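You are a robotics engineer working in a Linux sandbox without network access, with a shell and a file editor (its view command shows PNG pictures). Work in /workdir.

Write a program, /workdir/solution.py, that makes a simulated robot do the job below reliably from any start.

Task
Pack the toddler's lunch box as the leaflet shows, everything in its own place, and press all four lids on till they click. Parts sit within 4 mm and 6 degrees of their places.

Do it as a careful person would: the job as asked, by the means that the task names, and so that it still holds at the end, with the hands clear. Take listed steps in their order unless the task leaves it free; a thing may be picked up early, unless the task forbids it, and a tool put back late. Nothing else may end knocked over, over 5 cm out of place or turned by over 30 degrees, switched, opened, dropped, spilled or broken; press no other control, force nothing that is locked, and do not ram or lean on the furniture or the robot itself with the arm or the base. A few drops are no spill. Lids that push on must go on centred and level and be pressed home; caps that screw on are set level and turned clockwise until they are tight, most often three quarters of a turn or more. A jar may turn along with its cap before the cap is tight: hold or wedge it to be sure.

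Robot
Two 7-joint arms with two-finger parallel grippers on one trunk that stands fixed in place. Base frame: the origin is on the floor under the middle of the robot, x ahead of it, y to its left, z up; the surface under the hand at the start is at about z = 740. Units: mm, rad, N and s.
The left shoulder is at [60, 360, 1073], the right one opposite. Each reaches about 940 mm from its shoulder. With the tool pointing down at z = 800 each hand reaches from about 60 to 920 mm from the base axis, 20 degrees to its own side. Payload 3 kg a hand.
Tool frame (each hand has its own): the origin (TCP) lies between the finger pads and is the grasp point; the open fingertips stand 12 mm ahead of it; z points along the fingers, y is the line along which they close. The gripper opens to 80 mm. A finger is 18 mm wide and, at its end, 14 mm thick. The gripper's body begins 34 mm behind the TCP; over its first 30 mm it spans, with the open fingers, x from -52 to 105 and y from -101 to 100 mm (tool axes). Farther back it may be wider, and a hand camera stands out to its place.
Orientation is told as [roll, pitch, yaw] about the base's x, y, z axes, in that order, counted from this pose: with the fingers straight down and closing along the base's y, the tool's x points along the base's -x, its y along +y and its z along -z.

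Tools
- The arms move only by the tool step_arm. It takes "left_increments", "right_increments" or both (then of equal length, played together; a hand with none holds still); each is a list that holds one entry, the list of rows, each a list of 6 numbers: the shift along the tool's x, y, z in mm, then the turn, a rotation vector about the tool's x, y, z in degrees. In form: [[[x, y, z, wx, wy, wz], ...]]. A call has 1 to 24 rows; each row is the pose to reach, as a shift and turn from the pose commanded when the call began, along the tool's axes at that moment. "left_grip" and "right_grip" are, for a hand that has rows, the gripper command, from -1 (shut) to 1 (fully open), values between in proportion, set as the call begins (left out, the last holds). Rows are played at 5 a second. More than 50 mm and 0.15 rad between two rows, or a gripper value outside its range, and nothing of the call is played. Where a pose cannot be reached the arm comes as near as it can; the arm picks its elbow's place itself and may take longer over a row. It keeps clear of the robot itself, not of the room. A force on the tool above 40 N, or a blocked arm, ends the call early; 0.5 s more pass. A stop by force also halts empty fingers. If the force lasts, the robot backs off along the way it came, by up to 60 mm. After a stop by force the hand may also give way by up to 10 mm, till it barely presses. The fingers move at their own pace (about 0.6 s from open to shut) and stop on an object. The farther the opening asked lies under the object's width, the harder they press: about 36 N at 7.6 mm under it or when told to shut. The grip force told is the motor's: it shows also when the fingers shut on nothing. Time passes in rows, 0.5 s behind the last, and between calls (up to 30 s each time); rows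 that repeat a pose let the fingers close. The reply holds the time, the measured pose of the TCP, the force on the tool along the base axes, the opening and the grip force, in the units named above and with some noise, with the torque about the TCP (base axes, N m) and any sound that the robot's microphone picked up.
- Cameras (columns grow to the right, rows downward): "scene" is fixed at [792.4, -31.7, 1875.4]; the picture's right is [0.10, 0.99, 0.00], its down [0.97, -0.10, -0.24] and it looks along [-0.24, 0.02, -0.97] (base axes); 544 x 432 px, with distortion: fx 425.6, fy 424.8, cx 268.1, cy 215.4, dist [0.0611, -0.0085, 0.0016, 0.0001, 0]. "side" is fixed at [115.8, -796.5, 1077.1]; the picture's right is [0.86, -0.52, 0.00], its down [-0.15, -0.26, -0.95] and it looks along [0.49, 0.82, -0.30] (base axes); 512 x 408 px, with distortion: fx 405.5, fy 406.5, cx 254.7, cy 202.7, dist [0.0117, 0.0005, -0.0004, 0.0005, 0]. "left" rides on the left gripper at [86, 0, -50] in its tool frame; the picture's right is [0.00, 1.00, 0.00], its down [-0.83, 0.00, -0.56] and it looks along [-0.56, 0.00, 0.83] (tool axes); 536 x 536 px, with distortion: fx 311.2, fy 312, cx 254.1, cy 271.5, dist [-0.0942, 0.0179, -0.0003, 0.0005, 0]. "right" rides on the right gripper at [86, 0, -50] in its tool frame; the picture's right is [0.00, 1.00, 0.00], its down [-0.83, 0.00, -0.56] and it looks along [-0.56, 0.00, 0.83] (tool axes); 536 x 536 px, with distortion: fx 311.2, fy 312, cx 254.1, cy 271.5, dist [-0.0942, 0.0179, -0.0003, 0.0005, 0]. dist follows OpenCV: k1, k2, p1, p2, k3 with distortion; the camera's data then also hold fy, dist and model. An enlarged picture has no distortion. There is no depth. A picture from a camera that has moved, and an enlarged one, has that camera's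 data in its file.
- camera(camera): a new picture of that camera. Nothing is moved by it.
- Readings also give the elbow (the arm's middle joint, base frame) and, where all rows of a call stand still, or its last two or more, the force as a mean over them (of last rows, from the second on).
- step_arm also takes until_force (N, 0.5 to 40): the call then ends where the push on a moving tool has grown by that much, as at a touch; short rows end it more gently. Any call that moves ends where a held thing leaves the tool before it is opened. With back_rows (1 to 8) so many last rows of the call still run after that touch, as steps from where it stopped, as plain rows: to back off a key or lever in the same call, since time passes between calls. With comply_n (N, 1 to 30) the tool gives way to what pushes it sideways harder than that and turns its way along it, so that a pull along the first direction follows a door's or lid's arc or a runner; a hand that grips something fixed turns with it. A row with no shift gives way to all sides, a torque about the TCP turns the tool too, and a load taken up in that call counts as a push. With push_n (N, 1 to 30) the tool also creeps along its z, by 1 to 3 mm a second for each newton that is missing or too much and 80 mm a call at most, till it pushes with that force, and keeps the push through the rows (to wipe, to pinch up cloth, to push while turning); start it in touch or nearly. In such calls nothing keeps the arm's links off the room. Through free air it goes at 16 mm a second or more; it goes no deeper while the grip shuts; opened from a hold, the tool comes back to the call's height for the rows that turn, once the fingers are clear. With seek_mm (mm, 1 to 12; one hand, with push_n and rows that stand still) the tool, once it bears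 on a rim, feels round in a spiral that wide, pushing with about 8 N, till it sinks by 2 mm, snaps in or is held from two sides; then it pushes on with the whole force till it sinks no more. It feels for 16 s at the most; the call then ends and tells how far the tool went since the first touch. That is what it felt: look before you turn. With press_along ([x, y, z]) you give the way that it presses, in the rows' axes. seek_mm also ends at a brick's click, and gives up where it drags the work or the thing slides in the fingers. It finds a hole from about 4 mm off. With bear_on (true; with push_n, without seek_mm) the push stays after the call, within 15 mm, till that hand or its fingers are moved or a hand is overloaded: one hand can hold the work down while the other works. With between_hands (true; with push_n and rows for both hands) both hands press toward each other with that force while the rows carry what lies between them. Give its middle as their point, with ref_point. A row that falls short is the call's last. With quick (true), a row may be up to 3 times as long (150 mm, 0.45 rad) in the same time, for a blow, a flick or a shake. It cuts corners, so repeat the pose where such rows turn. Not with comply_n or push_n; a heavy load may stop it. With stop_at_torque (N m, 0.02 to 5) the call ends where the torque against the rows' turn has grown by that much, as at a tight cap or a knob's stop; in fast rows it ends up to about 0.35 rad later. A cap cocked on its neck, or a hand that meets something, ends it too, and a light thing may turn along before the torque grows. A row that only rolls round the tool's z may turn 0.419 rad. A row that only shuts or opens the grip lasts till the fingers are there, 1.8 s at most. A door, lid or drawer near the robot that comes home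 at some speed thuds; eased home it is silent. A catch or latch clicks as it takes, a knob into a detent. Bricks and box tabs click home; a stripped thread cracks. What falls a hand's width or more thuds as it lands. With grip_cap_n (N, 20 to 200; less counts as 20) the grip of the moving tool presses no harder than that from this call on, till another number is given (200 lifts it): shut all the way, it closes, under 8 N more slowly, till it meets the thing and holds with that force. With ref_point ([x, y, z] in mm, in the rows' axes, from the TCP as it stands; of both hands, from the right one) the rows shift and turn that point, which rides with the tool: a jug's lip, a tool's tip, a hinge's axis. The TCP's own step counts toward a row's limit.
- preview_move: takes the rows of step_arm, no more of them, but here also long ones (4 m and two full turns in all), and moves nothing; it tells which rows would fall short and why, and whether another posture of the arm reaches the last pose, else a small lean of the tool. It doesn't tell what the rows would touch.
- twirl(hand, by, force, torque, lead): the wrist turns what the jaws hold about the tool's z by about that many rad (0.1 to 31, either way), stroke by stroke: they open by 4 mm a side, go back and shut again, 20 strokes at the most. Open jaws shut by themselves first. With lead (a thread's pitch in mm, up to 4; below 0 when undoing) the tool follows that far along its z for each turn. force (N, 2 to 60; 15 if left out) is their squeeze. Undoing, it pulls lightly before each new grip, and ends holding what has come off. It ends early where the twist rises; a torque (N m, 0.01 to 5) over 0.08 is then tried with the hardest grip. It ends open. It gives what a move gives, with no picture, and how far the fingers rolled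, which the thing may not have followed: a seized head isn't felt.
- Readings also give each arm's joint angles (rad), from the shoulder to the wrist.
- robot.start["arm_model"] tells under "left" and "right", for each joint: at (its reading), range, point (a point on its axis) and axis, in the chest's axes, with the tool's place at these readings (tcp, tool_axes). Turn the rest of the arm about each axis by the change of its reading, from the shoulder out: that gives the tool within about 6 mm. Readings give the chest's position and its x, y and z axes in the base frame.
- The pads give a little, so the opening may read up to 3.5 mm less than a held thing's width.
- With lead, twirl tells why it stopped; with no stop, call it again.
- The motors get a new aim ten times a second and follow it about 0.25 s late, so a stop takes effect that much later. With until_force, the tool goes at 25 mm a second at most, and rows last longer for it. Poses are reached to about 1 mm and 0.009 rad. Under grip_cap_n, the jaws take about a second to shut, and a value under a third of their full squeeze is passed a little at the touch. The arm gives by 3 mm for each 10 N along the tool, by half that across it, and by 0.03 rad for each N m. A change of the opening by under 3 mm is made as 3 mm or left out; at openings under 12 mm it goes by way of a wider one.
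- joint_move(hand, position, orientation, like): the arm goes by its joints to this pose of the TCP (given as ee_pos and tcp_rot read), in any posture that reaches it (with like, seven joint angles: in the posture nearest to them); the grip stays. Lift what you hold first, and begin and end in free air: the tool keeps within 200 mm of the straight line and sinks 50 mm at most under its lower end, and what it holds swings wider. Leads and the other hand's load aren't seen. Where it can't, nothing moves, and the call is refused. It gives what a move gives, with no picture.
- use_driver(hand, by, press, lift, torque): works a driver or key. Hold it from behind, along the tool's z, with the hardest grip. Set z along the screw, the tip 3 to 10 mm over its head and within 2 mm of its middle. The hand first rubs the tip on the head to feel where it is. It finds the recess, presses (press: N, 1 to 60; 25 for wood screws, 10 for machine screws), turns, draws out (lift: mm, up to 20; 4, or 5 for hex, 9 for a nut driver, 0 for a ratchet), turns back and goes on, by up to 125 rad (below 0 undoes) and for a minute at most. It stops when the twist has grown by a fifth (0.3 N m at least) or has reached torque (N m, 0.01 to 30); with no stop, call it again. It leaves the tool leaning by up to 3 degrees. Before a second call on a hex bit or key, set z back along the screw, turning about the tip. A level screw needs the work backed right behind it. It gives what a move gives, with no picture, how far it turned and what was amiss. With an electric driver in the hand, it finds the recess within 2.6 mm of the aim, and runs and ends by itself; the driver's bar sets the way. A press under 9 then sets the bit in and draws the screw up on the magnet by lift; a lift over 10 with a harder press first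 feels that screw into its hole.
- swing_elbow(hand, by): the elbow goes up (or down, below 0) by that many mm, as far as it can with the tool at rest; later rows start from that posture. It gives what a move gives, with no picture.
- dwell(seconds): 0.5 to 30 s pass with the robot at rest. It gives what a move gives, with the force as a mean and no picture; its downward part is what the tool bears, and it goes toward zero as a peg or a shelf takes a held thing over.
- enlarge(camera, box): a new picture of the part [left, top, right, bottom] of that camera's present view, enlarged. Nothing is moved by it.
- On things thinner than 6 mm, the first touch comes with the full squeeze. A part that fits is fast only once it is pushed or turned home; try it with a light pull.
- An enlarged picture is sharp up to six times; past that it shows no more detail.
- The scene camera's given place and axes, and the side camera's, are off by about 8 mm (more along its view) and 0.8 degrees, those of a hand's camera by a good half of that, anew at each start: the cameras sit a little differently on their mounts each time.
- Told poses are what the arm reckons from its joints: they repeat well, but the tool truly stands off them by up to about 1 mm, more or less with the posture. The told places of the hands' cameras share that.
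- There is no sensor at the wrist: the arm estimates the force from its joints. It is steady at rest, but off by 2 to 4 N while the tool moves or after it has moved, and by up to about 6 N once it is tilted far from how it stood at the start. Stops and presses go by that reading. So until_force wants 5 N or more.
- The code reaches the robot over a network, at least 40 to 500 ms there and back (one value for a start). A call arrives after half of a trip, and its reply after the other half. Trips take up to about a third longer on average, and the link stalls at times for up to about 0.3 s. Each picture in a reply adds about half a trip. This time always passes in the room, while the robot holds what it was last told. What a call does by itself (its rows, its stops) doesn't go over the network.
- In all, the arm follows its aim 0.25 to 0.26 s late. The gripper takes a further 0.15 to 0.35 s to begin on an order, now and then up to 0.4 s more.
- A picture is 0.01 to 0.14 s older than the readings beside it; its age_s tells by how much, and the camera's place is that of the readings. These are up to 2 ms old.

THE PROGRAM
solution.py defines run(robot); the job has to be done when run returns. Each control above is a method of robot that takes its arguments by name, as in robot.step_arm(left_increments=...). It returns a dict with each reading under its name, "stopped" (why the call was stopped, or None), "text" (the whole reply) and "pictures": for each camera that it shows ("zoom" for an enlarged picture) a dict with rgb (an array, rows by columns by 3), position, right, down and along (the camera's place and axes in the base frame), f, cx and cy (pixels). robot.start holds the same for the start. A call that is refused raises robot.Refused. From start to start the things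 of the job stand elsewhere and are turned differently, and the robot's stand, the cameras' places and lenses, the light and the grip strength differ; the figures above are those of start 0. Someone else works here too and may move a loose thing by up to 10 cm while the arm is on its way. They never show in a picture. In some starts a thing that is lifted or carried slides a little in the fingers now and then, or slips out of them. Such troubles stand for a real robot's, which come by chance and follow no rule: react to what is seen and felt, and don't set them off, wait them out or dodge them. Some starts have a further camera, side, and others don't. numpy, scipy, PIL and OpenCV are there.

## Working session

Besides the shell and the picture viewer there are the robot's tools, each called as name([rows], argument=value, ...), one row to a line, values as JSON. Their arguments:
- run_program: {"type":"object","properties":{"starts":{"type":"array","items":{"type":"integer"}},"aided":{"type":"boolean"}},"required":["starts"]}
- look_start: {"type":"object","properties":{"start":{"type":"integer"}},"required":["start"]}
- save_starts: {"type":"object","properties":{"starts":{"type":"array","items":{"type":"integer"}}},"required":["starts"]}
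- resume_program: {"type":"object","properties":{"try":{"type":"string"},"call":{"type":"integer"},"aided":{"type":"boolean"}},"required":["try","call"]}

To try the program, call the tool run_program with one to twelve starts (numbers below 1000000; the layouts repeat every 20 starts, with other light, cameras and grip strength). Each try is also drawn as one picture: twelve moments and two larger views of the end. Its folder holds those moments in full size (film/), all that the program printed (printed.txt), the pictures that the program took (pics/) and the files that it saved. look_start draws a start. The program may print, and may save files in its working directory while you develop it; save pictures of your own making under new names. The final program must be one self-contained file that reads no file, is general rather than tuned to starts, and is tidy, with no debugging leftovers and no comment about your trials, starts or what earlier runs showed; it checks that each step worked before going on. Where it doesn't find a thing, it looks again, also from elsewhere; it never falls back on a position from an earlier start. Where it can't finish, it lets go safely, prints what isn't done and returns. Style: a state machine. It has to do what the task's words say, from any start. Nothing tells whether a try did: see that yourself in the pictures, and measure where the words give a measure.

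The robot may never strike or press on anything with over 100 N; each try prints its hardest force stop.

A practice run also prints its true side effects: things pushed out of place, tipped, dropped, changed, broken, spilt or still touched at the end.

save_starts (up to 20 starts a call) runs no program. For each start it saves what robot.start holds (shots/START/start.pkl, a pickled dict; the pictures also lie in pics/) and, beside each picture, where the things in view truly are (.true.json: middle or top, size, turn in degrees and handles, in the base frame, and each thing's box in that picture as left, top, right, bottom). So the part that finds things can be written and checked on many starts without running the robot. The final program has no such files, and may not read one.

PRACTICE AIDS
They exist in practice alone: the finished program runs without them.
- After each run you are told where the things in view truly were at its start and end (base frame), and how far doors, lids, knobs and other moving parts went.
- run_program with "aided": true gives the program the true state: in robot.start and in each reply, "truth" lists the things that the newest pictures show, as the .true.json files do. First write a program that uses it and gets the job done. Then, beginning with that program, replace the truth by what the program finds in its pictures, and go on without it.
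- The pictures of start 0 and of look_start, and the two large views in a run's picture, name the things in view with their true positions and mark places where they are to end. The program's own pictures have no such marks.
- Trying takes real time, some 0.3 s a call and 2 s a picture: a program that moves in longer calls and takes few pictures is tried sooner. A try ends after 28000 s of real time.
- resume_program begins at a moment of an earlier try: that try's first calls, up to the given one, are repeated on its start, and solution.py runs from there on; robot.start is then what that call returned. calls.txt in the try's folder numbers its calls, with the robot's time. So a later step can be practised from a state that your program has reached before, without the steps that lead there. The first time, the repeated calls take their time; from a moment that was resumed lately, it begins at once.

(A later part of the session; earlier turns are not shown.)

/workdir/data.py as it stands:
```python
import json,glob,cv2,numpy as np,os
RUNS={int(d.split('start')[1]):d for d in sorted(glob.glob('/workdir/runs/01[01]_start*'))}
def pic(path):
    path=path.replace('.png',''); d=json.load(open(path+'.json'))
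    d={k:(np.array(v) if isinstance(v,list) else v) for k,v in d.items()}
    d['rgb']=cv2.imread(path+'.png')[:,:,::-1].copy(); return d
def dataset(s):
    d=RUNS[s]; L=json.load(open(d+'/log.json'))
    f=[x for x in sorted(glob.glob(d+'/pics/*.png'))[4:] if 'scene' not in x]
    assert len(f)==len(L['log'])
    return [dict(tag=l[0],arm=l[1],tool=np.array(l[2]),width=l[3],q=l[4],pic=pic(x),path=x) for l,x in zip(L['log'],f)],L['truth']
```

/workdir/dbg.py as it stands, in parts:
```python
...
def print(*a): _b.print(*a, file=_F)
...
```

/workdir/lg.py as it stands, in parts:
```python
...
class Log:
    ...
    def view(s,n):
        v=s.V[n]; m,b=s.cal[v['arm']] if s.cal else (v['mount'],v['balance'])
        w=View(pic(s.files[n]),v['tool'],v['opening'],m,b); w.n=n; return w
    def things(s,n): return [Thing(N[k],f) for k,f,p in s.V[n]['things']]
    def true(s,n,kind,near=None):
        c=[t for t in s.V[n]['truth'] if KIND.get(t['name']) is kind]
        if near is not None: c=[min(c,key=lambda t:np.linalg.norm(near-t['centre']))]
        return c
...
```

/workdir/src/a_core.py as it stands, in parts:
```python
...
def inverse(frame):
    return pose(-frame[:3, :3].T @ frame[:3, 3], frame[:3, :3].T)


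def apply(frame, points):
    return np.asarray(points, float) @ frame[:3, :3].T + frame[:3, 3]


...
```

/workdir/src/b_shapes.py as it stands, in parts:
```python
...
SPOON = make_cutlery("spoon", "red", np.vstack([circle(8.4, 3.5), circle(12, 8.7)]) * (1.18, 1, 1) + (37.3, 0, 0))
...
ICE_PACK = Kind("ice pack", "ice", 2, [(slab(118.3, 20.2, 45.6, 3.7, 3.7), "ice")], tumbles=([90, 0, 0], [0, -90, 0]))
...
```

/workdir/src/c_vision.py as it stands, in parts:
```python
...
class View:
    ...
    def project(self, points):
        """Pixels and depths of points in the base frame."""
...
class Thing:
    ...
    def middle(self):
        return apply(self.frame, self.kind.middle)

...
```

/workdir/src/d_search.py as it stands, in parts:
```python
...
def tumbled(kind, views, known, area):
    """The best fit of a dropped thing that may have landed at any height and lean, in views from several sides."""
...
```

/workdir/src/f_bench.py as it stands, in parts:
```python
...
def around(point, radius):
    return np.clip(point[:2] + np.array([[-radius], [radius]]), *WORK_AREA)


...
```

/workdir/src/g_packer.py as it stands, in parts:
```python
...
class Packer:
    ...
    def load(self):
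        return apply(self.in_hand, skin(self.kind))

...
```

run_program(starts=[338,339,340,341,342,343,344,345,346,347,348,349], aided=true)

```text
start 338: the program ran to its end; ended at 1007 s after 534 calls; force stops 0; side effects: none; picture: runs/071_start338/film.png
truly, at the start (base frame, mm): lunch box middle [685.0, -11.0, 768.0], turned -87.0 degrees; long divider middle [850.0, 298.0, 764.0], turned -91.0 degrees; short divider middle [778.0, 300.0, 764.0], turned -91.0 degrees; short divider middle [814.0, 299.0, 764.0], turned -91.0 degrees; purple snack pot middle [724.0, -193.0, 759.0], turned 63.0 degrees; green snack pot middle [613.0, -459.0, 759.0], turned 19.0 degrees; orange snack pot middle [839.0, -191.0, 759.0], turned 159.0 degrees; sandwich square middle [568.0, 495.0, 751.0], turned 117.0 degrees; rice cake middle [675.0, 229.0, 758.0], turned 162.0 degrees; sandwich square middle [799.0, 501.0, 751.0], turned 124.0 degrees; rice cake middle [708.0, 349.0, 758.0], turned 134.0 degrees; mini muffin middle [938.0, 281.0, 760.0], turned 136.0 degrees; ice pack middle [847.0, 122.0, 763.0], turned -110.0 degrees; chunky spoon middle [556.0, 79.0, 748.0], turned -80.0 degrees; chunky fork middle [532.0, -67.0, 748.0], turned -65.0 degrees; snack pot lid middle [696.0, -282.0, 745.0], turned -84.0 degrees
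truly, at the end (base frame, mm): lunch box middle [686.0, -10.0, 768.0], turned -87.0 degrees; long divider middle [668.0, 4.0, 762.0], turned -87.0 degrees; short divider middle [670.0, -31.0, 762.0], turned 3.0 degrees; short divider middle [666.0, 38.0, 762.0], turned 3.0 degrees; purple snack pot middle [698.0, 76.0, 763.0], turned 89.0 degrees; green snack pot middle [701.0, 5.0, 763.0], turned 67.0 degrees; orange snack pot middle [706.0, -63.0, 763.0], turned -177.0 degrees; sandwich square middle [631.0, 71.0, 777.0], turned 93.0 degrees; rice cake middle [638.0, -67.0, 768.0], turned 61.0 degrees; sandwich square middle [631.0, 72.0, 755.0], turned 93.0 degrees; rice cake middle [637.0, -67.0, 752.0], turned 166.0 degrees; mini muffin middle [634.0, 3.0, 764.0], turned -41.0 degrees; ice pack middle [673.0, -114.0, 767.0], turned -177.0 degrees; chunky spoon middle [751.0, 53.0, 752.0], turned -87.0 degrees; chunky fork middle [756.0, -66.0, 752.0], turned -88.0 degrees; snack pot lid middle [698.0, 76.0, 781.0], turned -54.0 degrees

start 339: the program ran to its end; ended at 1394 s after 631 calls; force stops 0; side effects: none; picture: runs/071_start339/film.png
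truly, at the start (base frame, mm): lunch box middle [595.0, -150.0, 768.0], turned -90.0 degrees; long divider middle [746.0, 140.0, 764.0], turned -90.0 degrees; short divider middle [674.0, 140.0, 764.0], turned -90.0 degrees; short divider middle [710.0, 140.0, 764.0], turned -90.0 degrees; purple snack pot middle [579.0, -541.0, 759.0], turned 129.0 degrees; green snack pot middle [466.0, -569.0, 759.0], turned -62.0 degrees; orange snack pot middle [526.0, -330.0, 759.0], turned -22.0 degrees; sandwich square middle [521.0, 23.0, 761.0], turned -177.0 degrees; rice cake middle [510.0, 319.0, 748.0], turned 31.0 degrees; sandwich square middle [630.0, 294.0, 756.0], turned 28.0 degrees; rice cake middle [395.0, 101.0, 748.0], turned 62.0 degrees; mini muffin middle [854.0, 239.0, 760.0], turned -93.0 degrees; ice pack middle [735.0, -111.0, 763.0], turned -105.0 degrees; chunky spoon middle [441.0, -66.0, 748.0], turned 63.0 degrees; chunky fork middle [434.0, -210.0, 748.0], turned 2.0 degrees; snack pot lid middle [432.0, -322.0, 745.0], turned 28.0 degrees
truly, at the end (base frame, mm): lunch box middle [601.0, -148.0, 768.0], turned -90.0 degrees; long divider middle [584.0, -132.0, 762.0], turned -90.0 degrees; short divider middle [583.0, -168.0, 762.0], turned 180.0 degrees; short divider middle [584.0, -98.0, 762.0], turned 0.0 degrees; purple snack pot middle [617.0, -65.0, 763.0], turned 175.0 degrees; green snack pot middle [617.0, -134.0, 763.0], turned -17.0 degrees; orange snack pot middle [616.0, -202.0, 763.0], turned -7.0 degrees; sandwich square middle [551.0, -65.0, 755.0], turned 180.0 degrees; rice cake middle [548.0, -203.0, 768.0], turned -90.0 degrees; sandwich square middle [550.0, -64.0, 777.0], turned 0.0 degrees; rice cake middle [550.0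, -202.0, 752.0], turned -28.0 degrees; mini muffin middle [550.0, -133.0, 764.0], turned 147.0 degrees; ice pack middle [583.0, -250.0, 767.0], turned 180.0 degrees; chunky spoon middle [669.0, -88.0, 752.0], turned -90.0 degrees; chunky fork middle [669.0, -208.0, 752.0], turned -90.0 degrees; snack pot lid middle [617.0, -65.0, 782.0], turned 58.0 degrees

start 340: the program ran to its end; ended at 1237 s after 542 calls; force stops 0; side effects: none; picture: runs/071_start340/film.png
truly, at the start (base frame, mm): lunch box middle [645.0, 50.0, 768.0], turned -90.0 degrees; long divider middle [792.0, 333.0, 764.0], turned -90.0 degrees; short divider middle [720.0, 332.0, 764.0], turned -90.0 degrees; short divider middle [756.0, 332.0, 764.0], turned -90.0 degrees; purple snack pot middle [623.0, -435.0, 759.0], turned -27.0 degrees; green snack pot middle [502.0, -125.0, 759.0], turned -134.0 degrees; orange snack pot middle [596.0, -131.0, 759.0], turned 84.0 degrees; sandwich square middle [634.0, 326.0, 761.0], turned 79.0 degrees; rice cake middle [474.0, 323.0, 748.0], turned 4.0 degrees; sandwich square middle [820.0, 151.0, 751.0], turned -89.0 degrees; rice cake middle [937.0, 374.0, 748.0], turned -171.0 degrees; mini muffin middle [636.0, 508.0, 765.0], turned 100.0 degrees; ice pack middle [828.0, 42.0, 763.0], turned 57.0 degrees; chunky spoon middle [485.0, 190.0, 748.0], turned -11.0 degrees; chunky fork middle [498.0, 59.0, 748.0], turned 54.0 degrees; snack pot lid middle [518.0, -432.0, 745.0], turned -78.0 degrees
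truly, at the end (base frame, mm): lunch box middle [646.0, 51.0, 768.0], turned -90.0 degrees; long divider middle [628.0, 65.0, 762.0], turned -90.0 degrees; short divider middle [629.0, 30.0, 762.0], turned 0.0 degrees; short divider middle [629.0, 100.0, 762.0], turned 0.0 degrees; purple snack pot middle [662.0, 136.0, 763.0], turned 33.0 degrees; green snack pot middle [662.0, 67.0, 763.0], turned -132.0 degrees; orange snack pot middle [663.0, -3.0, 763.0], turned 85.0 degrees; sandwich square middle [594.0, 134.0, 755.0], turned 0.0 degrees; rice cake middle [596.0, -5.0, 752.0], turned 3.0 degrees; sandwich square middle [594.0, 134.0, 777.0], turned -90.0 degrees; rice cake middle [595.0, -4.0, 768.0], turned 129.0 degrees; mini muffin middle [596.0, 64.0, 764.0], turned 160.0 degrees; ice pack middle [629.0, -52.0, 767.0], turned 1.0 degrees; chunky spoon middle [713.0, 110.0, 752.0], turned -90.0 degrees; chunky fork middle [713.0, -7.0, 752.0], turned -90.0 degrees; snack pot lid middle [662.0, 67.0, 781.0], turned -31.0 degrees

start 341: the program ran to its end; ended at 1367 s after 651 calls; force stops 0; side effects: lunch spoon on the floor; picture: runs/071_start341/film.png
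truly, at the start (base frame, mm): lunch box middle [695.0, -50.0, 768.0], turned -90.0 degrees; long divider middle [867.0, 199.0, 764.0], turned -106.0 degrees; short divider middle [798.0, 219.0, 764.0], turned -106.0 degrees; short divider middle [832.0, 209.0, 764.0], turned -106.0 degrees; purple snack pot middle [539.0, -540.0, 759.0], turned -179.0 degrees; green snack pot middle [835.0, -196.0, 759.0], turned 104.0 degrees; orange snack pot middle [663.0, -268.0, 759.0], turned 121.0 degrees; sandwich square middle [712.0, 427.0, 751.0], turned 60.0 degrees; rice cake middle [565.0, 125.0, 758.0], turned 150.0 degrees; sandwich square middle [589.0, 379.0, 758.0], turned -144.0 degrees; rice cake middle [578.0, 242.0, 758.0], turned -120.0 degrees; mini muffin middle [655.0, 239.0, 770.0], turned -88.0 degrees; ice pack middle [855.0, 24.0, 763.0], turned 176.0 degrees; chunky spoon middle [538.0, 13.0, 748.0], turned 91.0 degrees; chunky fork middle [543.0, -129.0, 748.0], turned 132.0 degrees; snack pot lid middle [546.0, -259.0, 745.0], turned -91.0 degrees
truly, at the end (base frame, mm): lunch box middle [697.0, -51.0, 768.0], turned -90.0 degrees; long divider middle [679.0, -36.0, 762.0], turned -90.0 degrees; short divider middle [679.0, -70.0, 762.0], turned 0.0 degrees; short divider middle [679.0, -1.0, 762.0], turned 0.0 degrees; purple snack pot middle [715.0, 34.0, 763.0], turned -135.0 degrees; green snack pot middle [714.0, -36.0, 763.0], turned 150.0 degrees; orange snack pot middle [714.0, -104.0, 763.0], turned 121.0 degrees; sandwich square middle [646.0, 33.0, 755.0], turned 0.0 degrees; rice cake middle [644.0, -104.0, 752.0], turned 90.0 degrees; sandwich square middle [646.0, 33.0, 777.0], turned -179.0 degrees; rice cake middle [643.0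, -104.0, 768.0], turned -76.0 degrees; mini muffin middle [647.0, -36.0, 764.0], turned -58.0 degrees; ice pack middle [855.0, 24.0, 763.0], turned 176.0 degrees; chunky spoon middle [271.0, 51.0, 10.0], turned -51.0 degrees; chunky fork middle [764.0, -109.0, 752.0], turned -89.0 degrees; snack pot lid middle [714.0, -36.0, 781.0], turned -75.0 degrees

start 342: the program ran to its end; ended at 1245 s after 651 calls; force stops 0; side effects: none; picture: runs/071_start342/film.png
truly, at the start (base frame, mm): lunch box middle [709.0, -116.0, 768.0], turned -84.0 degrees; long divider middle [796.0, 190.0, 764.0], turned -90.0 degrees; short divider middle [724.0, 190.0, 764.0], turned -90.0 degrees; short divider middle [760.0, 190.0, 764.0], turned -90.0 degrees; purple snack pot middle [581.0, -411.0, 759.0], turned 105.0 degrees; green snack pot middle [558.0, -571.0, 759.0], turned -133.0 degrees; orange snack pot middle [591.0, -299.0, 759.0], turned -82.0 degrees; sandwich square middle [632.0, 89.0, 759.0], turned 160.0 degrees; rice cake middle [437.0, 232.0, 748.0], turned -138.0 degrees; sandwich square middle [657.0, 365.0, 757.0], turned -98.0 degrees; rice cake middle [873.0, 170.0, 748.0], turned -147.0 degrees; mini muffin middle [530.0, 170.0, 770.0], turned -127.0 degrees; ice pack middle [782.0, 63.0, 763.0], turned 179.0 degrees; chunky spoon middle [527.0, -114.0, 748.0], turned 139.0 degrees; chunky fork middle [507.0, -206.0, 748.0], turned 16.0 degrees; snack pot lid middle [496.0, -289.0, 745.0], turned 75.0 degrees
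truly, at the end (base frame, mm): lunch box middle [710.0, -115.0, 768.0], turned -84.0 degrees; long divider middle [691.0, -103.0, 762.0], turned -84.0 degrees; short divider middle [695.0, -136.0, 762.0], turned 6.0 degrees; short divider middle [687.0, -68.0, 762.0], turned 6.0 degrees; purple snack pot middle [716.0, -28.0, 763.0], turned 126.0 degrees; green snack pot middle [723.0, -97.0, 763.0], turned -88.0 degrees; orange snack pot middle [731.0, -168.0, 763.0], turned -58.0 degrees; sandwich square middle [650.0, -38.0, 777.0], turned -173.0 degrees; rice cake middle [666.0, -176.0, 752.0], turned -41.0 degrees; sandwich square middle [650.0, -37.0, 755.0], turned -83.0 degrees; rice cake middle [664.0, -173.0, 768.0], turned -94.0 degrees; mini muffin middle [657.0, -106.0, 764.0], turned -91.0 degrees; ice pack middle [703.0, -220.0, 767.0], turned -173.0 degrees; chunky spoon middle [770.0, -49.0, 752.0], turned -84.0 degrees; chunky fork middle [783.0, -165.0, 752.0], turned -83.0 degrees; snack pot lid middle [716.0, -28.0, 782.0], turned 90.0 degrees

start 343: the program ran to its end; ended at 1195 s after 595 calls; force stops 0; side effects: none; picture: runs/071_start343/film.png
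truly, at the start (base frame, mm): lunch box middle [645.0, -50.0, 768.0], turned -90.0 degrees; long divider middle [845.0, 220.0, 764.0], turned -89.0 degrees; short divider middle [773.0, 218.0, 764.0], turned -89.0 degrees; short divider middle [809.0, 219.0, 764.0], turned -89.0 degrees; purple snack pot middle [508.0, -259.0, 759.0], turned -78.0 degrees; green snack pot middle [559.0, -379.0, 759.0], turned -61.0 degrees; orange snack pot middle [597.0, -272.0, 759.0], turned -96.0 degrees; sandwich square middle [605.0, 449.0, 751.0], turned 128.0 degrees; rice cake middle [491.0, 172.0, 754.0], turned 69.0 degrees; sandwich square middle [488.0, 98.0, 756.0], turned -172.0 degrees; rice cake middle [593.0, 257.0, 758.0], turned 103.0 degrees; mini muffin middle [472.0, 272.0, 762.0], turned 46.0 degrees; ice pack middle [825.0, 57.0, 763.0], turned -2.0 degrees; chunky spoon middle [482.0, -19.0, 748.0], turned -40.0 degrees; chunky fork middle [513.0, -135.0, 748.0], turned -85.0 degrees; snack pot lid middle [818.0, -102.0, 745.0], turned -143.0 degrees
truly, at the end (base frame, mm): lunch box middle [648.0, -49.0, 768.0], turned -90.0 degrees; long divider middle [630.0, -34.0, 762.0], turned -90.0 degrees; short divider middle [630.0, -69.0, 762.0], turned 0.0 degrees; short divider middle [631.0, 1.0, 762.0], turned 0.0 degrees; purple snack pot middle [665.0, 35.0, 763.0], turned -63.0 degrees; green snack pot middle [665.0, -35.0, 763.0], turned -31.0 degrees; orange snack pot middle [663.0, -102.0, 763.0], turned -99.0 degrees; sandwich square middle [597.0, 34.0, 755.0], turned 90.0 degrees; rice cake middle [598.0, -105.0, 768.0], turned -178.0 degrees; sandwich square middle [598.0, 35.0, 777.0], turned -90.0 degrees; rice cake middle [595.0,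 -103.0, 752.0], turned 133.0 degrees; mini muffin middle [597.0, -33.0, 764.0], turned -17.0 degrees; ice pack middle [629.0, -152.0, 767.0], turned 180.0 degrees; chunky spoon middle [715.0, 10.0, 752.0], turned -89.0 degrees; chunky fork middle [714.0, -106.0, 752.0], turned -91.0 degrees; snack pot lid middle [666.0, 35.0, 782.0], turned 127.0 degrees

start 344: the program ran to its end; ended at 1228 s after 579 calls; force stops 0; side effects: none; picture: runs/071_start344/film.png
truly, at the start (base frame, mm): lunch box middle [644.0, 8.0, 768.0], turned -94.0 degrees; long divider middle [791.0, 270.0, 764.0], turned -93.0 degrees; short divider middle [719.0, 274.0, 764.0], turned -93.0 degrees; short divider middle [755.0, 272.0, 764.0], turned -93.0 degrees; purple snack pot middle [604.0, -299.0, 759.0], turned 125.0 degrees; green snack pot middle [614.0, -403.0, 759.0], turned -75.0 degrees; orange snack pot middle [573.0, -189.0, 759.0], turned 66.0 degrees; sandwich square middle [497.0, 367.0, 760.0], turned -69.0 degrees; rice cake middle [596.0, 237.0, 758.0], turned -46.0 degrees; sandwich square middle [481.0, 250.0, 756.0], turned -66.0 degrees; rice cake middle [688.0, 456.0, 748.0], turned -180.0 degrees; mini muffin middle [895.0, 303.0, 760.0], turned 145.0 degrees; ice pack middle [830.0, 33.0, 763.0], turned -66.0 degrees; chunky spoon middle [466.0, 90.0, 748.0], turned -95.0 degrees; chunky fork middle [504.0, -35.0, 748.0], turned -82.0 degrees; snack pot lid middle [480.0, -172.0, 745.0], turned 180.0 degrees
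truly, at the end (base frame, mm): lunch box middle [647.0, 8.0, 768.0], turned -94.0 degrees; long divider middle [630.0, 25.0, 762.0], turned -94.0 degrees; short divider middle [627.0, -10.0, 762.0], turned -4.0 degrees; short divider middle [632.0, 58.0, 762.0], turned -4.0 degrees; purple snack pot middle [670.0, 91.0, 763.0], turned 166.0 degrees; green snack pot middle [664.0, 22.0, 763.0], turned -49.0 degrees; orange snack pot middle [658.0, -48.0, 763.0], turned 77.0 degrees; sandwich square middle [601.0, 95.0, 777.0], turned 175.0 degrees; rice cake middle [590.0, -42.0, 752.0], turned -21.0 degrees; sandwich square middle [601.0, 94.0, 755.0], turned 176.0 degrees; rice cake middle [591.0, -41.0, 768.0], turned -155.0 degrees; mini muffin middle [597.0, 27.0, 764.0], turned 141.0 degrees; ice pack middle [637.0, -97.0, 798.0], turned -6.0 degrees; chunky spoon middle [717.0, 62.0, 752.0], turned -94.0 degrees; chunky fork middle [708.0, -54.0, 752.0], turned -95.0 degrees; snack pot lid middle [664.0, 22.0, 781.0], turned 179.0 degrees

start 345: the program ran to its end; ended at 1064 s after 509 calls; force stops 0; side effects: none; picture: runs/071_start345/film.png
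truly, at the start (base frame, mm): lunch box middle [645.0, 0.0, 768.0], turned -90.0 degrees; long divider middle [802.0, 223.0, 764.0], turned -87.0 degrees; short divider middle [730.0, 220.0, 764.0], turned -87.0 degrees; short divider middle [766.0, 222.0, 764.0], turned -87.0 degrees; purple snack pot middle [639.0, -207.0, 759.0], turned -45.0 degrees; green snack pot middle [571.0, -376.0, 759.0], turned -4.0 degrees; orange snack pot middle [560.0, -285.0, 759.0], turned -171.0 degrees; sandwich square middle [866.0, 373.0, 751.0], turned -168.0 degrees; rice cake middle [629.0, 423.0, 753.0], turned -22.0 degrees; sandwich square middle [469.0, 189.0, 751.0], turned -28.0 degrees; rice cake middle [475.0, 313.0, 748.0], turned -77.0 degrees; mini muffin middle [598.0, 520.0, 760.0], turned -150.0 degrees; ice pack middle [816.0, -33.0, 763.0], turned -142.0 degrees; chunky spoon middle [484.0, 64.0, 748.0], turned -111.0 degrees; chunky fork middle [491.0, -49.0, 748.0], turned -142.0 degrees; snack pot lid middle [553.0, -179.0, 745.0], turned 166.0 degrees
truly, at the end (base frame, mm): lunch box middle [650.0, 2.0, 768.0], turned -90.0 degrees; long divider middle [632.0, 16.0, 762.0], turned -90.0 degrees; short divider middle [633.0, -18.0, 762.0], turned 0.0 degrees; short divider middle [633.0, 50.0, 762.0], turned 0.0 degrees; purple snack pot middle [665.0, 85.0, 763.0], turned -30.0 degrees; green snack pot middle [667.0, 16.0, 763.0], turned 26.0 degrees; orange snack pot middle [665.0, -54.0, 763.0], turned -155.0 degrees; sandwich square middle [598.0, 85.0, 777.0], turned 180.0 degrees; rice cake middle [599.0, -52.0, 768.0], turned 59.0 degrees; sandwich square middle [599.0, 85.0, 755.0], turned -90.0 degrees; rice cake middle [600.0, -54.0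, 752.0], turned -76.0 degrees; mini muffin middle [599.0, 15.0, 764.0], turned -135.0 degrees; ice pack middle [632.0, -102.0, 767.0], turned -180.0 degrees; chunky spoon middle [716.0, 63.0, 752.0], turned -90.0 degrees; chunky fork middle [716.0, -56.0, 754.0], turned -93.0 degrees; snack pot lid middle [667.0, 16.0, 781.0], turned -179.0 degrees

start 346: the program ran to its end; ended at 1366 s after 758 calls; force stops 0; side effects: none; picture: runs/071_start346/film.png
truly, at the start (base frame, mm): lunch box middle [684.0, 46.0, 768.0], turned -90.0 degrees; long divider middle [839.0, 342.0, 764.0], turned -88.0 degrees; short divider middle [767.0, 340.0, 764.0], turned -88.0 degrees; short divider middle [803.0, 341.0, 764.0], turned -88.0 degrees; purple snack pot middle [641.0, -229.0, 759.0], turned -92.0 degrees; green snack pot middle [645.0, -339.0, 759.0], turned 130.0 degrees; orange snack pot middle [717.0, -123.0, 759.0], turned -83.0 degrees; sandwich square middle [641.0, 541.0, 751.0], turned 122.0 degrees; rice cake middle [564.0, 285.0, 758.0], turned 170.0 degrees; sandwich square middle [789.0, 211.0, 751.0], turned 97.0 degrees; rice cake middle [853.0, 78.0, 748.0], turned 104.0 degrees; mini muffin middle [670.0, 187.0, 763.0], turned 171.0 degrees; ice pack middle [847.0, -35.0, 763.0], turned -140.0 degrees; chunky spoon middle [529.0, 155.0, 748.0], turned -38.0 degrees; chunky fork middle [552.0, -28.0, 748.0], turned -106.0 degrees; snack pot lid middle [642.0, -127.0, 745.0], turned -86.0 degrees
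truly, at the end (base frame, mm): lunch box middle [689.0, 47.0, 768.0], turned -90.0 degrees; long divider middle [671.0, 61.0, 762.0], turned -90.0 degrees; short divider middle [671.0, 27.0, 762.0], turned 0.0 degrees; short divider middle [671.0, 96.0, 762.0], turned 0.0 degrees; purple snack pot middle [705.0, 131.0, 763.0], turned -77.0 degrees; green snack pot middle [705.0, 64.0, 763.0], turned 160.0 degrees; orange snack pot middle [705.0, -7.0, 763.0], turned -68.0 degrees; sandwich square middle [637.0, 131.0, 755.0], turned 90.0 degrees; rice cake middle [639.0, -7.0, 752.0], turned -164.0 degrees; sandwich square middle [637.0, 132.0, 777.0], turned 90.0 degrees; rice cake middle [638.0, -8.0, 768.0], turned -61.0 degrees; mini muffin middle [638.0, 63.0, 764.0], turned -130.0 degrees; ice pack middle [671.0, -56.0, 767.0], turned 180.0 degrees; chunky spoon middle [757.0, 108.0, 754.0], turned -90.0 degrees; chunky fork middle [755.0, -12.0, 754.0], turned -92.0 degrees; snack pot lid middle [705.0, 130.0, 782.0], turned -71.0 degrees

start 347: the program ran to its end; ended at 1105 s after 545 calls; force stops 0; side effects: none; picture: runs/071_start347/film.png
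truly, at the start (base frame, mm): lunch box middle [702.0, 32.0, 768.0], turned -87.0 degrees; long divider middle [844.0, 327.0, 764.0], turned -88.0 degrees; short divider middle [772.0, 325.0, 764.0], turned -88.0 degrees; short divider middle [808.0, 326.0, 764.0], turned -88.0 degrees; purple snack pot middle [549.0, -348.0, 759.0], turned -64.0 degrees; green snack pot middle [641.0, -328.0, 759.0], turned -177.0 degrees; orange snack pot middle [650.0, -139.0, 759.0], turned 4.0 degrees; sandwich square middle [518.0, 327.0, 751.0], turned -157.0 degrees; rice cake middle [611.0, 262.0, 758.0], turned -9.0 degrees; sandwich square middle [564.0, 513.0, 751.0], turned -101.0 degrees; rice cake middle [792.0, 491.0, 748.0], turned -72.0 degrees; mini muffin middle [933.0, 300.0, 760.0], turned -94.0 degrees; ice pack middle [853.0, 29.0, 763.0], turned -114.0 degrees; chunky spoon middle [545.0, 108.0, 748.0], turned 119.0 degrees; chunky fork middle [519.0, -43.0, 748.0], turned 109.0 degrees; snack pot lid middle [537.0, -146.0, 745.0], turned 97.0 degrees
truly, at the end (base frame, mm): lunch box middle [703.0, 30.0, 768.0], turned -87.0 degrees; long divider middle [685.0, 43.0, 762.0], turned -87.0 degrees; short divider middle [687.0, 9.0, 762.0], turned 3.0 degrees; short divider middle [683.0, 78.0, 762.0], turned 3.0 degrees; purple snack pot middle [717.0, 114.0, 763.0], turned -31.0 degrees; green snack pot middle [718.0, 46.0, 763.0], turned -144.0 degrees; orange snack pot middle [722.0, -22.0, 763.0], turned 21.0 degrees; sandwich square middle [648.0, 110.0, 755.0], turned -177.0 degrees; rice cake middle [655.0, -27.0, 768.0], turned -97.0 degrees; sandwich square middle [648.0, 110.0, 777.0], turned -177.0 degrees; rice cake middle [656.0, -28.0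, 752.0], turned -70.0 degrees; mini muffin middle [651.0, 42.0, 764.0], turned 45.0 degrees; ice pack middle [853.0, 29.0, 763.0], turned -114.0 degrees; chunky spoon middle [682.0, 91.0, 791.0], turned -87.0 degrees; chunky fork middle [772.0, -25.0, 752.0], turned -87.0 degrees; snack pot lid middle [717.0, 114.0, 781.0], turned 127.0 degrees

start 348: the program ran to its end; ended at 1348 s after 616 calls; force stops 0; side effects: none; picture: runs/071_start348/film.png
truly, at the start (base frame, mm): lunch box middle [524.0, 64.0, 768.0], turned -87.0 degrees; long divider middle [635.0, 296.0, 764.0], turned -89.0 degrees; short divider middle [563.0, 295.0, 764.0], turned -89.0 degrees; short divider middle [599.0, 296.0, 764.0], turned -89.0 degrees; purple snack pot middle [448.0, -260.0, 759.0], turned -93.0 degrees; green snack pot middle [450.0, -339.0, 759.0], turned -14.0 degrees; orange snack pot middle [462.0, -127.0, 759.0], turned -80.0 degrees; sandwich square middle [396.0, 476.0, 760.0], turned -170.0 degrees; rice cake middle [803.0, 373.0, 748.0], turned -135.0 degrees; sandwich square middle [426.0, 372.0, 761.0], turned -147.0 degrees; rice cake middle [583.0, 519.0, 748.0], turned -2.0 degrees; mini muffin middle [327.0, 277.0, 760.0], turned 101.0 degrees; ice pack middle [663.0, 54.0, 763.0], turned -103.0 degrees; chunky spoon middle [364.0, 117.0, 748.0], turned 88.0 degrees; chunky fork middle [317.0, -16.0, 748.0], turned -85.0 degrees; snack pot lid middle [346.0, -143.0, 745.0], turned -100.0 degrees
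truly, at the end (base frame, mm): lunch box middle [526.0, 62.0, 768.0], turned -87.0 degrees; long divider middle [508.0, 75.0, 762.0], turned -87.0 degrees; short divider middle [509.0, 40.0, 762.0], turned 3.0 degrees; short divider middle [506.0, 109.0, 762.0], turned 3.0 degrees; purple snack pot middle [537.0, 146.0, 763.0], turned -55.0 degrees; green snack pot middle [542.0, 79.0, 763.0], turned 35.0 degrees; orange snack pot middle [541.0, 9.0, 763.0], turned -78.0 degrees; sandwich square middle [469.0, 143.0, 777.0], turned -178.0 degrees; rice cake middle [478.0, 5.0, 752.0], turned -102.0 degrees; sandwich square middle [470.0, 142.0, 755.0], turned -176.0 degrees; rice cake middle [478.0, 5.0, 768.0], turned 16.0 degrees; mini muffin middle [474.0, 73.0, 764.0], turned 149.0 degrees; ice pack middle [588.0, 10.0, 790.0], turned -87.0 degrees; chunky spoon middle [589.0, 125.0, 752.0], turned -88.0 degrees; chunky fork middle [597.0, 8.0, 752.0], turned -86.0 degrees; snack pot lid middle [541.0, 9.0, 781.0], turned -71.0 degrees

start 349: the program ran to its end; ended at 990 s after 517 calls; force stops 0; side effects: none; picture: runs/071_start349/film.png
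truly, at the start (base frame, mm): lunch box middle [594.0, -94.0, 768.0], turned -87.0 degrees; long divider middle [765.0, 179.0, 764.0], turned -66.0 degrees; short divider middle [700.0, 150.0, 764.0], turned -66.0 degrees; short divider middle [732.0, 165.0, 764.0], turned -66.0 degrees; purple snack pot middle [601.0, -426.0, 759.0], turned -51.0 degrees; green snack pot middle [505.0, -567.0, 759.0], turned -164.0 degrees; orange snack pot middle [611.0, -272.0, 759.0], turned 31.0 degrees; sandwich square middle [441.0, 289.0, 758.0], turned -142.0 degrees; rice cake middle [432.0, 193.0, 754.0], turned 151.0 degrees; sandwich square middle [670.0, 349.0, 751.0], turned 34.0 degrees; rice cake middle [570.0, 179.0, 758.0], turned -96.0 degrees; mini muffin middle [469.0, 74.0, 770.0], turned 76.0 degrees; ice pack middle [757.0, -166.0, 763.0], turned 145.0 degrees; chunky spoon middle [440.0, -28.0, 748.0], turned -93.0 degrees; chunky fork middle [465.0, -178.0, 748.0], turned -91.0 degrees; snack pot lid middle [481.0, -296.0, 745.0], turned -76.0 degrees
truly, at the end (base frame, mm): lunch box middle [595.0, -94.0, 768.0], turned -87.0 degrees; long divider middle [577.0, -81.0, 762.0], turned -87.0 degrees; short divider middle [578.0, -116.0, 762.0], turned -177.0 degrees; short divider middle [576.0, -46.0, 762.0], turned 3.0 degrees; purple snack pot middle [605.0, -9.0, 763.0], turned -18.0 degrees; green snack pot middle [609.0, -78.0, 763.0], turned -102.0 degrees; orange snack pot middle [613.0, -147.0, 763.0], turned 33.0 degrees; sandwich square middle [540.0, -13.0, 777.0], turned -177.0 degrees; rice cake middle [546.0, -152.0, 768.0], turned 9.0 degrees; sandwich square middle [540.0, -14.0, 755.0], turned 3.0 degrees; rice cake middle [547.0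, -152.0, 752.0], turned 177.0 degrees; mini muffin middle [545.0, -83.0, 764.0], turned 4.0 degrees; ice pack middle [757.0, -166.0, 763.0], turned 145.0 degrees; chunky spoon middle [574.0, -36.0, 793.0], turned -85.0 degrees; chunky fork middle [664.0, -149.0, 752.0], turned -88.0 degrees; snack pot lid middle [613.0, -147.0, 781.0], turned -77.0 degrees
```

```bash
cd /workdir; python rep.py 071 | grep -v "NUDGE\|off\[" | cut -c1-170; python ev2.py 071
```

```text
== 071_start338 ['END #534 t1007 cpu65']
  orange pot: it did not come up with the hand
  SEEK [(array([ 834.8, -185.9,  758.7]), 's0.96', np.False_, 'err[-1.2 -0.9 -0.3] y0.0 t0/0')] find
  orange pot: it is not under the hand
  fork: emulated drop 1.00 at [754.  -51.4 846.6]
  SEEK [(array([753.4, -71. , 751.8]), 's0.00', True, 'err[-1.6 -1.  -0.2] y-0.2 t0/180')] check
  spoon: emulated drop 0.95 at [745.2  85.8 847.9]
  SEEK [(array([696.3,  57.1, 797.9]), 's0.77', True, 'err[ 0.3 -1.9 -0.1] y0.5 t8/7')] find
  ice pack: emulated drop 0.77 at [686.8 -97.8 874. ]
  SEEK [(array([719.7, -51.3, 813. ]), 's0.93', True, 'err[ 0.7 -1.3 -1. ] y-0.0 t8/8')] find
== 071_start339 ['END #631 t1394 cpu101']
  fork: emulated drop 0.87 at [ 665.6 -192.7  842.6]
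  SEEK [(array([ 611.9, -212.5,  794.9]), 's0.89', True, 'err[-0.1 -0.5 -0.1] y0.2 t5/0')] find
  spoon: emulated drop 0.84 at [665.5 -88.9 843.9]
  SEEK [(array([593.3, -94. , 794.3]), 's0.85', True, 'err[ 1.3  0.  -0.7] y0.2 t3/4')] find
  ice pack: emulated drop 0.85 at [ 580.5 -251.9  868.4]
  SEEK [(array([ 615.4, -250.5,  797. ]), 's0.99', True, 'err[ 0.4 -0.5 -1. ] y-0.2 t54/54')] find
  ice pack: via [ 646.9 -326.9  746.8] PINCH
  ice pack: it has been laid aside
== 071_start340 ['END #542 t1237 cpu67']
  rice cake: via [600.  320.  750.1] 
  fork: emulated drop 0.96 at [710.7   5.4 846. ]
  SEEK [(array([685.2,   1.3, 793.7]), 's0.88', True, 'err[-0.8 -1.7 -0.3] y-0.1 t2/0')] find
  spoon: emulated drop 0.89 at [711.1 123.5 842.7]
  SEEK [(array([640.4, 127.8, 797. ]), 's0.79', True, 'err[-0.6 -2.2 -1. ] y-0.2 t9/9')] find
  ice pack: emulated drop 0.74 at [601.4 -48.5 878.9]
  SEEK [(array([810.2, -55.9, 762.9]), 's1.00', np.False_, 'err[-0.8 -0.9 -0.1] y0.0 t0/180')] find
== 071_start341 ['END #651 t1367 cpu78']
  purple pot: it is not under the hand
  fork: emulated drop 0.81 at [ 762.4 -107.6  840.5]
  SEEK [(array([ 657.1, -110.8,  785.2]), 's0.86', True, 'err[ 0.1  0.2 -0.8] y-0.0 t12/7')] find
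  fork: it did not come up with the hand
  SEEK [(array([ 640.3, -123.3,  791.7]), 's0.84', True, 'err[ 0.3 -0.3 -0.3] y-0.2 t11/11')] find
  spoon: via [640.  200.  749.7] 
  spoon: it did not come up with the hand
  SEEK [] find
  spoon: there is none that a hand can take
  Not done: spoon, ice pack, box lid
== 071_start342 ['END #651 t1245 cpu78']
  green pot: it is not under the hand
  fork: emulated drop 0.83 at [ 766. -155.  843.]
  SEEK [(array([ 672.2, -195.9,  786.3]), 's0.76', True, 'err[-0.8 -1.9  0.3] y-0.0 t92/91')] find
  fork: via [545.5  25.5 792. ] 
  fork: via [600.1 259.9 750. ] 
  fork: via [540.  20. 740.] 
  spoon: emulated drop 1.00 at [766.1 -49.  841.1]
  SEEK [(array([771.3, -54.8, 751.8]), 's0.00', True, 'err[-0.7 -1.8 -0.2] y-0.2 t0/0')] check
  ice pack: emulated drop 0.85 at [ 654.8 -226.3  878.8]
  SEEK [(array([ 707.4, -112.3,  795.5]), 's0.99', True, 'err[-0.6 -0.3 -0.5] y-0.0 t89/90')] find
  ice pack: via [600.  157.2 809.1] 
  ice pack: via [600. 260. 750.] 
  ice pack: via [600. 180. 750.] 
== 071_start343 ['END #595 t1195 cpu93']
  orange pot: it is not under the hand
  muffin: via [580. 180. 750.] 
  fork: emulated drop 0.95 at [712.3 -92.1 843.7]
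  SEEK [(array([ 661.3, -108.1,  794.9]), 's0.84', True, 'err[-0.7 -0.1 -0.1] y0.5 t1/0')] find
  spoon: emulated drop 0.95 at [712.8  43.  846.3]
  SEEK [(array([714.9,   8.7, 751.8]), 's0.00', True, 'err[-1.1  0.7 -0.2] y-0.4 t0/180')] check
  ice pack: emulated drop 1.00 at [ 594.1 -151.5  875.6]
  SEEK [(array([ 628.4, -151.8,  797.5]), 's0.98', True, 'err[-0.6 -0.8 -0.5] y0.5 t56/55')] find
  ice pack: via [820.4 -81.  748.6] PINCH
  ice pack: it has been laid aside
  SEEK [(array([821. , -94.6, 749.5]), 's0.88', True, 'err[ 0.   0.4 -0.5] y0.4 t88/90')] find
== 071_start344 ['END #579 t1228 cpu77']
  fork: emulated drop 0.92 at [710.8 -21.7 847. ]
  SEEK [(array([599.5, -45.7, 785.7]), 's0.85', True, 'err[ 0.5 -1.7  0.7] y0.1 t8/174')] find
  spoon: emulated drop 1.00 at [718.3  77.5 843.4]
  SEEK [(array([673. ,  65.2, 795.3]), 's0.83', True, 'err[-0.  -1.8  0.3] y0.0 t2/0')] find
  ice pack: emulated drop 1.00 at [573.8 -90.  878.9]
  SEEK [(array([637.8, -98. , 798. ]), 's0.97', True, 'err[ 0.8 -1.   0. ] y0.8 t31/30')] find
  ice pack: there is none that a hand can take
  Not done: ice pack, box lid
== 071_start345 ['END #509 t1064 cpu59']
  fork: emulated drop 1.00 at [716.1 -41.8 844.7]
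  SEEK [(array([718.4, -59.8, 751.8]), 's0.00', True, 'err[-0.6  1.2 -2.2] y-0.2 t0/90')] check
  fork: it has not gone down into its place
  SEEK [(array([717.7, -61. , 751.8]), 's0.00', True, 'err[-1.3 -0.  -2.2] y-3.6 t0/90')] check
  spoon: emulated drop 0.95 at [714.7  76.6 845.5]
  SEEK [(array([663. ,  59.8, 794.8]), 's0.81', True, 'err[ 0.  -0.2  0.8] y0.3 t3/0')] find
  ice pack: emulated drop 0.77 at [ 582.8 -102.4  878.9]
  SEEK [(array([688.8, -84.7, 818.6]), 's0.97', True, 'err[-0.2  0.3 -0.4] y0.0 t0/0')] find
== 071_start346 ['END #758 t1366 cpu103']
  long divider: it did not come up with the hand
  SEEK [(array([839.8, 342. , 764.3]), 's0.91', np.False_, 'err[0.8 0.  0.3] y-0.1 t0/0')] find
  muffin: via [640.  360.  750.2] 
  sandwich: it did not come up with the hand
  SEEK [(array([642.3, 541. , 751.1]), 's0.81', False, 'err[1.3 0.  0.1] y-0.5 t0/0'), (array([790.2, 210.7, 750.8]), 's0.85', np.False_, 'err[ 1.2 -0.3 -0.2] y-0.4 t0/0'
  fork: emulated drop 0.88 at [753.5 -10.3 841.6]
  SEEK [(array([644. , -18.3, 786.1]), 's0.71', True, 'err[ 0.  -0.3  1.1] y-0.3 t5/176')] find
  fork: the left hand was stopped on its way: stopped in row 6 (left hand): the held thing left the tool; the commanded pose is now 
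  SEEK [(array([754.7, -18.2, 751.8]), 's0.00', True, 'err[-0.3 -1.2 -2.2] y-0.5 t0/90')] check
== 071_start347 ['END #545 t1104 cpu86']
  muffin: via [640.  360.  749.9] 
  sandwich: it is not under the hand
  fork: emulated drop 0.84 at [772.5 -21.7 841.6]
  SEEK [(array([665.7, -23.5, 785.3]), 's0.85', True, 'err[-0.3  0.5 -0.7] y-0.9 t10/6')] find
  spoon: emulated drop 0.92 at [764.8 126.6 850.5]
  SEEK [(array([682.1,  90.9, 791.6]), 's0.82', True, 'err[ 0.1 -0.1  0.6] y-0.4 t33/31')] find
  spoon: there is none that a hand can take
  Not done: spoon, ice pack, box lid
== 071_start348 ['END #616 t1348 cpu107']
  fork: emulated drop 0.89 at [593.   24.3 842.5]
  SEEK [(array([533.2,   1.6, 793.2]), 's0.90', True, 'err[-0.8 -0.4 -0.8] y-0.1 t2/0')] find
  spoon: via [440.  300.  749.8] 
  spoon: it did not come up with the hand
  SEEK [(array([363. , 122.2, 747.8]), 's0.78', np.False_, 'err[-1.   0.2 -0.2] y-0.3 t0/0')] find
  spoon: via [440.  300.  749.8] 
  spoon: emulated drop 1.00 at [586.5 141.1 842.4]
  SEEK [(array([584.7, 125.2, 751.8]), 's0.00', True, 'err[-0.3 -0.8 -0.2] y0.8 t0/0')] check
  ice pack: emulated drop 0.78 at [512.5 -41.9 869.4]
  SEEK [(array([587.7,  10.9, 789.7]), 's0.85', True, 'err[-0.3  0.9 -0.3] y-4.0 t57/57')] find
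  ice pack: via [459.1 301.6 764.1] PINCH
  ice pack: there is none that a hand can take
  Not done: ice pack, box lid
== 071_start349 ['END #517 t990 cpu82']
  fork: emulated drop 0.93 at [ 664.4 -145.8  842. ]
  SEEK [(array([ 594.9, -157.8,  794.6]), 's0.86', True, 'err[-1.1 -0.8  0.6] y0.2 t9/0')] find
  spoon: emulated drop 0.81 at [657.3 -17.5 843.1]
  SEEK [(array([573.9, -34.5, 793.6]), 's0.78', True, 'err[-0.1  1.5  0.6] y-1.1 t36/36')] find
  spoon: there is none that a hand can take
  Not done: spoon, ice pack, box lid
071_start338 15 parts; worst ['snack pot lid 2.1', 'purple snack pot 2.0', 'chunky spoon 1.9'] angle 180
071_start339 15 parts; worst ['chunky spoon 2.0', 'chunky fork 2.0', 'long divider 1.8'] angle 0
071_start340 15 parts; worst ['rice cake 2.1', 'mini muffin 2.1', 'snack pot lid 1.7'] angle 180
071_start341 13 parts; worst ['rice cake 2.9', 'purple snack pot 2.9', 'rice cake 2.1'] angle 1
071_start342 15 parts; worst ['snack pot lid 2.5', 'purple snack pot 2.4', 'green snack pot 2.2'] angle 1
071_start343 15 parts; worst ['snack pot lid 2.6', 'rice cake 2.1', 'chunky fork 1.8'] angle 180
071_start344 14 parts; worst ['rice cake 2.0', 'rice cake 2.0', 'purple snack pot 1.9'] angle 180
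071_start345 15 parts; worst ['chunky spoon 2.3', 'chunky fork 2.2', 'rice cake 2.1'] angle 90
071_start346 15 parts; worst ['chunky spoon 3.4', 'green snack pot 2.5', 'chunky fork 2.1'] angle 90
071_start347 13 parts; worst ['snack pot lid 2.9', 'purple snack pot 2.9', 'rice cake 1.8'] angle 0
071_start348 14 parts; worst ['snack pot lid 3.4', 'orange snack pot 3.4', 'green snack pot 2.1'] angle 2
071_start349 13 parts; worst ['mini muffin 2.3', 'short divider 1.5', 'purple snack pot 1.4'] angle 1
```

```bash
cd /workdir; for s in 344 347 349 348; do grep -A9 "emulated" runs/071_start$s/dbg.txt | tail -10 | cut -c1-170; echo; done; grep -B12 -A4 "spoon: it did not" runs/071_start341/dbg.txt | cut -c1-170
```

```text
ice pack: emulated drop 1.00 at [573.8 -90.  878.9]
RECOVER ice pack #443 t927 cpu59 j3 0.0 0.1
    follow_box lunch box v451 s0.72 n115 d[ 0.9 -0.6  0.2] a0.1 err[ 0.2 -0.8 -0.5] y-0.3 t0/0
  SEEK [(array([637.8, -98. , 798. ]), 's0.97', True, 'err[ 0.8 -1.   0. ] y0.8 t31/30')] find
FIND ice pack #453 t946 cpu62 j3 0.5 0.1
ice pack: there is none that a hand can take
RECOVER ice pack #453 t946 cpu62 j3 0.5 0.1
FIND ice pack #453 t946 cpu62 j3 0.5 0.1
ice pack: there is none that a hand can take
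RECOVER ice pack #471 t986 cpu63 j3 0.1 0.2

spoon: emulated drop 0.92 at [764.8 126.6 850.5]
RECOVER spoon #411 t803 cpu55 j3 0.4 0.2
    measure spoon v417 s0.09 n67 d[-2.3 -2.3 -0. ] a1.7 err[ 82.2  -1.5 -43.6] y1.6 t0/31
    follow_box lunch box v421 s0.91 n230 d[-0.6  0.7 -0.1] a0.1 err[-0.6  0.5 -0.8] y-0.1 t0/0
  SEEK [(array([682.1,  90.9, 791.6]), 's0.82', True, 'err[ 0.1 -0.1  0.6] y-0.4 t33/31')] find
FIND spoon #423 t825 cpu59 j3 0.3 0.2
spoon: there is none that a hand can take
RECOVER spoon #423 t825 cpu60 j3 0.3 0.2
FIND spoon #423 t825 cpu60 j3 0.3 0.2
spoon: there is none that a hand can take

spoon: emulated drop 0.81 at [657.3 -17.5 843.1]
RECOVER spoon #381 t702 cpu50 j3 0.4 0.1
    measure spoon v387 s0.10 n67 d[-1.   0.2  0. ] a2.3 err[ 83.2   3.1 -45.6] y0.2 t0/36
    follow_box lunch box v391 s0.99 n230 d[ 0.4  2.3 -0.2] a0.0 err[ 0.2  1.1 -0.8] y-0.1 t0/0
  SEEK [(array([573.9, -34.5, 793.6]), 's0.78', True, 'err[-0.1  1.5  0.6] y-1.1 t36/36')] find
FIND spoon #393 t723 cpu55 j3 0.7 0.1
spoon: there is none that a hand can take
RECOVER spoon #393 t723 cpu56 j3 0.7 0.1
FIND spoon #393 t723 cpu56 j3 0.7 0.1
spoon: there is none that a hand can take

ice pack: emulated drop 0.78 at [512.5 -41.9 869.4]
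RECOVER ice pack #479 t1006 cpu61 j3 0.3 0.3
    follow_box lunch box v487 s1.00 n230 d[1.6 0.3 0.3] a0.1 err[ 0.3  0.2 -0.3] y0.2 t0/0
  SEEK [(array([587.7,  10.9, 789.7]), 's0.85', True, 'err[-0.3  0.9 -0.3] y-4.0 t57/57')] find
FIND ice pack #489 t1024 cpu63 j3 0.3 0.6
  plan left c27 at[587.7  10.9 789.7] pick t8 c16 o69 l4.0 g(-52,p61) place z783 fall0 VIA [459.1 301.6 764.1] PINCH
    relocate ice pack v493 s1.00 n90 d[-1.4  0.2 -0. ] a0.1 err[-1.8  1.  -0.3] y-3.9 t57/57
    relocate ice pack v493 s1.00 n90 d[-1.4  0.1 -0.1] a1.1 err[-1.7  0.9 -0.4] y-3.7 t56/57
ice pack: there is none that a hand can take
RECOVER ice pack #493 t1043 cpu73 j3 0.1 0.3

    load_in_hand fork v398 s0.81 n73 d[-1.2 -0.3  4.2] a1.0 err[-1.4 -1.5  0.2] y-0.3 t1/2
    follow_box lunch box v398 s0.99 n105 d[-0.6 -1.1 -0.2] a0.2 err[-0.4 -0.1 -0.8] y-0.0 t0/0
    lower #402 d[ 0.6 -0.2  0.2] w17.3/29.0
    follow_box lunch box v406 s1.00 n203 d[ 0.4  0.1 -0.2] a0.2 err[ 0.1 -0.  -0.9] y0.2 t0/0
    measure fork v406 s0.80 n72 d[0.2 0.4 0. ] a1.2 err[-0.1 -0.2 -3.8] y0.4 t0/0
    CHECK off[0.2 0.4 0. ] TRUE-err[-0.5 -0.8 -0.2] y-1.0 t0/0
FIND spoon #406 t836 cpu56 j3 0.3 0.6
  plan left c94 at[537.4  13.7 747.8] pick t3 c13 o35 l2.4 g(-16,p0) place z768 fall0 VIA [640.  200.  749.7] 
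    relocate spoon v409 s0.85 n74 d[-0.8 -0.2 -0. ] a0.2 err[-1.4  0.5 -0.2] y-0.6 t0/0
    close_in spoon v411 s0.88 n75 d[-0.1 -0.2  0.1] a0.1 err[-1.5  0.3 -0.1] y-0.5 t0/0
    grasp #414 w17.3/31.9
     #415 l [536.8  -2.  845.1] F[-0.9 -1.7  0.3] w9.7/0.1 row 9 (left hand): the held thing left the tool; the commanded p 
spoon: it did not come up with the hand
RECOVER spoon #419 t863 cpu57 j3 0.0 0.3
  SEEK [] find
FIND spoon #429 t883 cpu59 j3 0.1 0.3
spoon: there is none that a hand can take
```

```bash
cd /workdir; cat > q3.py <<'E'
from lg import *
cases=pickle.load(open('awry.pkl','rb'))[:3]; ims=[]
for d,ns,kind in (('071_start344',(449,451,453),ICE_PACK),('071_start347',(419,421,423),SPOON),('071_start349',(389,391,393),SPOON),('071_start348',(485,487,489),ICE_PACK)):
    L=Log(d); W=L.things(ns[-1]); V=[L.view(n) for n in ns]
    tr=L.true(ns[1],kind)[0]
    t=tumbled(kind,V,W,around(np.array(tr['centre']),170)); W.append(t); cases.append((d,[(x.kind.name,x.frame) for x in W]))
    print(d,t.middle,t.frame[2,:3].round(2)*100, apply(inverse(W[0].frame),t.middle))
    for v in V[:3]:
        c=v.project(t.middle[None])[0][0].astype(int); c=np.clip(c,110,425)
        ims.append(cv2.resize(v.raw[c[1]-110:c[1]+110,c[0]-110:c[0]+110],(300,300)))
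pickle.dump(cases,open('awry.pkl','wb'))
cv2.imwrite('a.png',np.hstack([np.vstack(ims[i:i+3]) for i in range(0,12,3)])[...,::-1])
E
python q3.py
```

```text
071_start344 [637.8 -97.9 798.1] [ -6. -51.  86.] [  -0.8 -106.1   58.1]
071_start347 [682.1  90.9 791.6] [-1. 54. 84.] [-17.9  62.   51.6]
071_start349 [573.9 -34.5 793.6] [-2. 58. 81.] [-17.8  61.7  53.6]
071_start348 [587.8  10.9 789.6] [ 13. -83.  54.] [ 60.1 -54.4  49.6]
```

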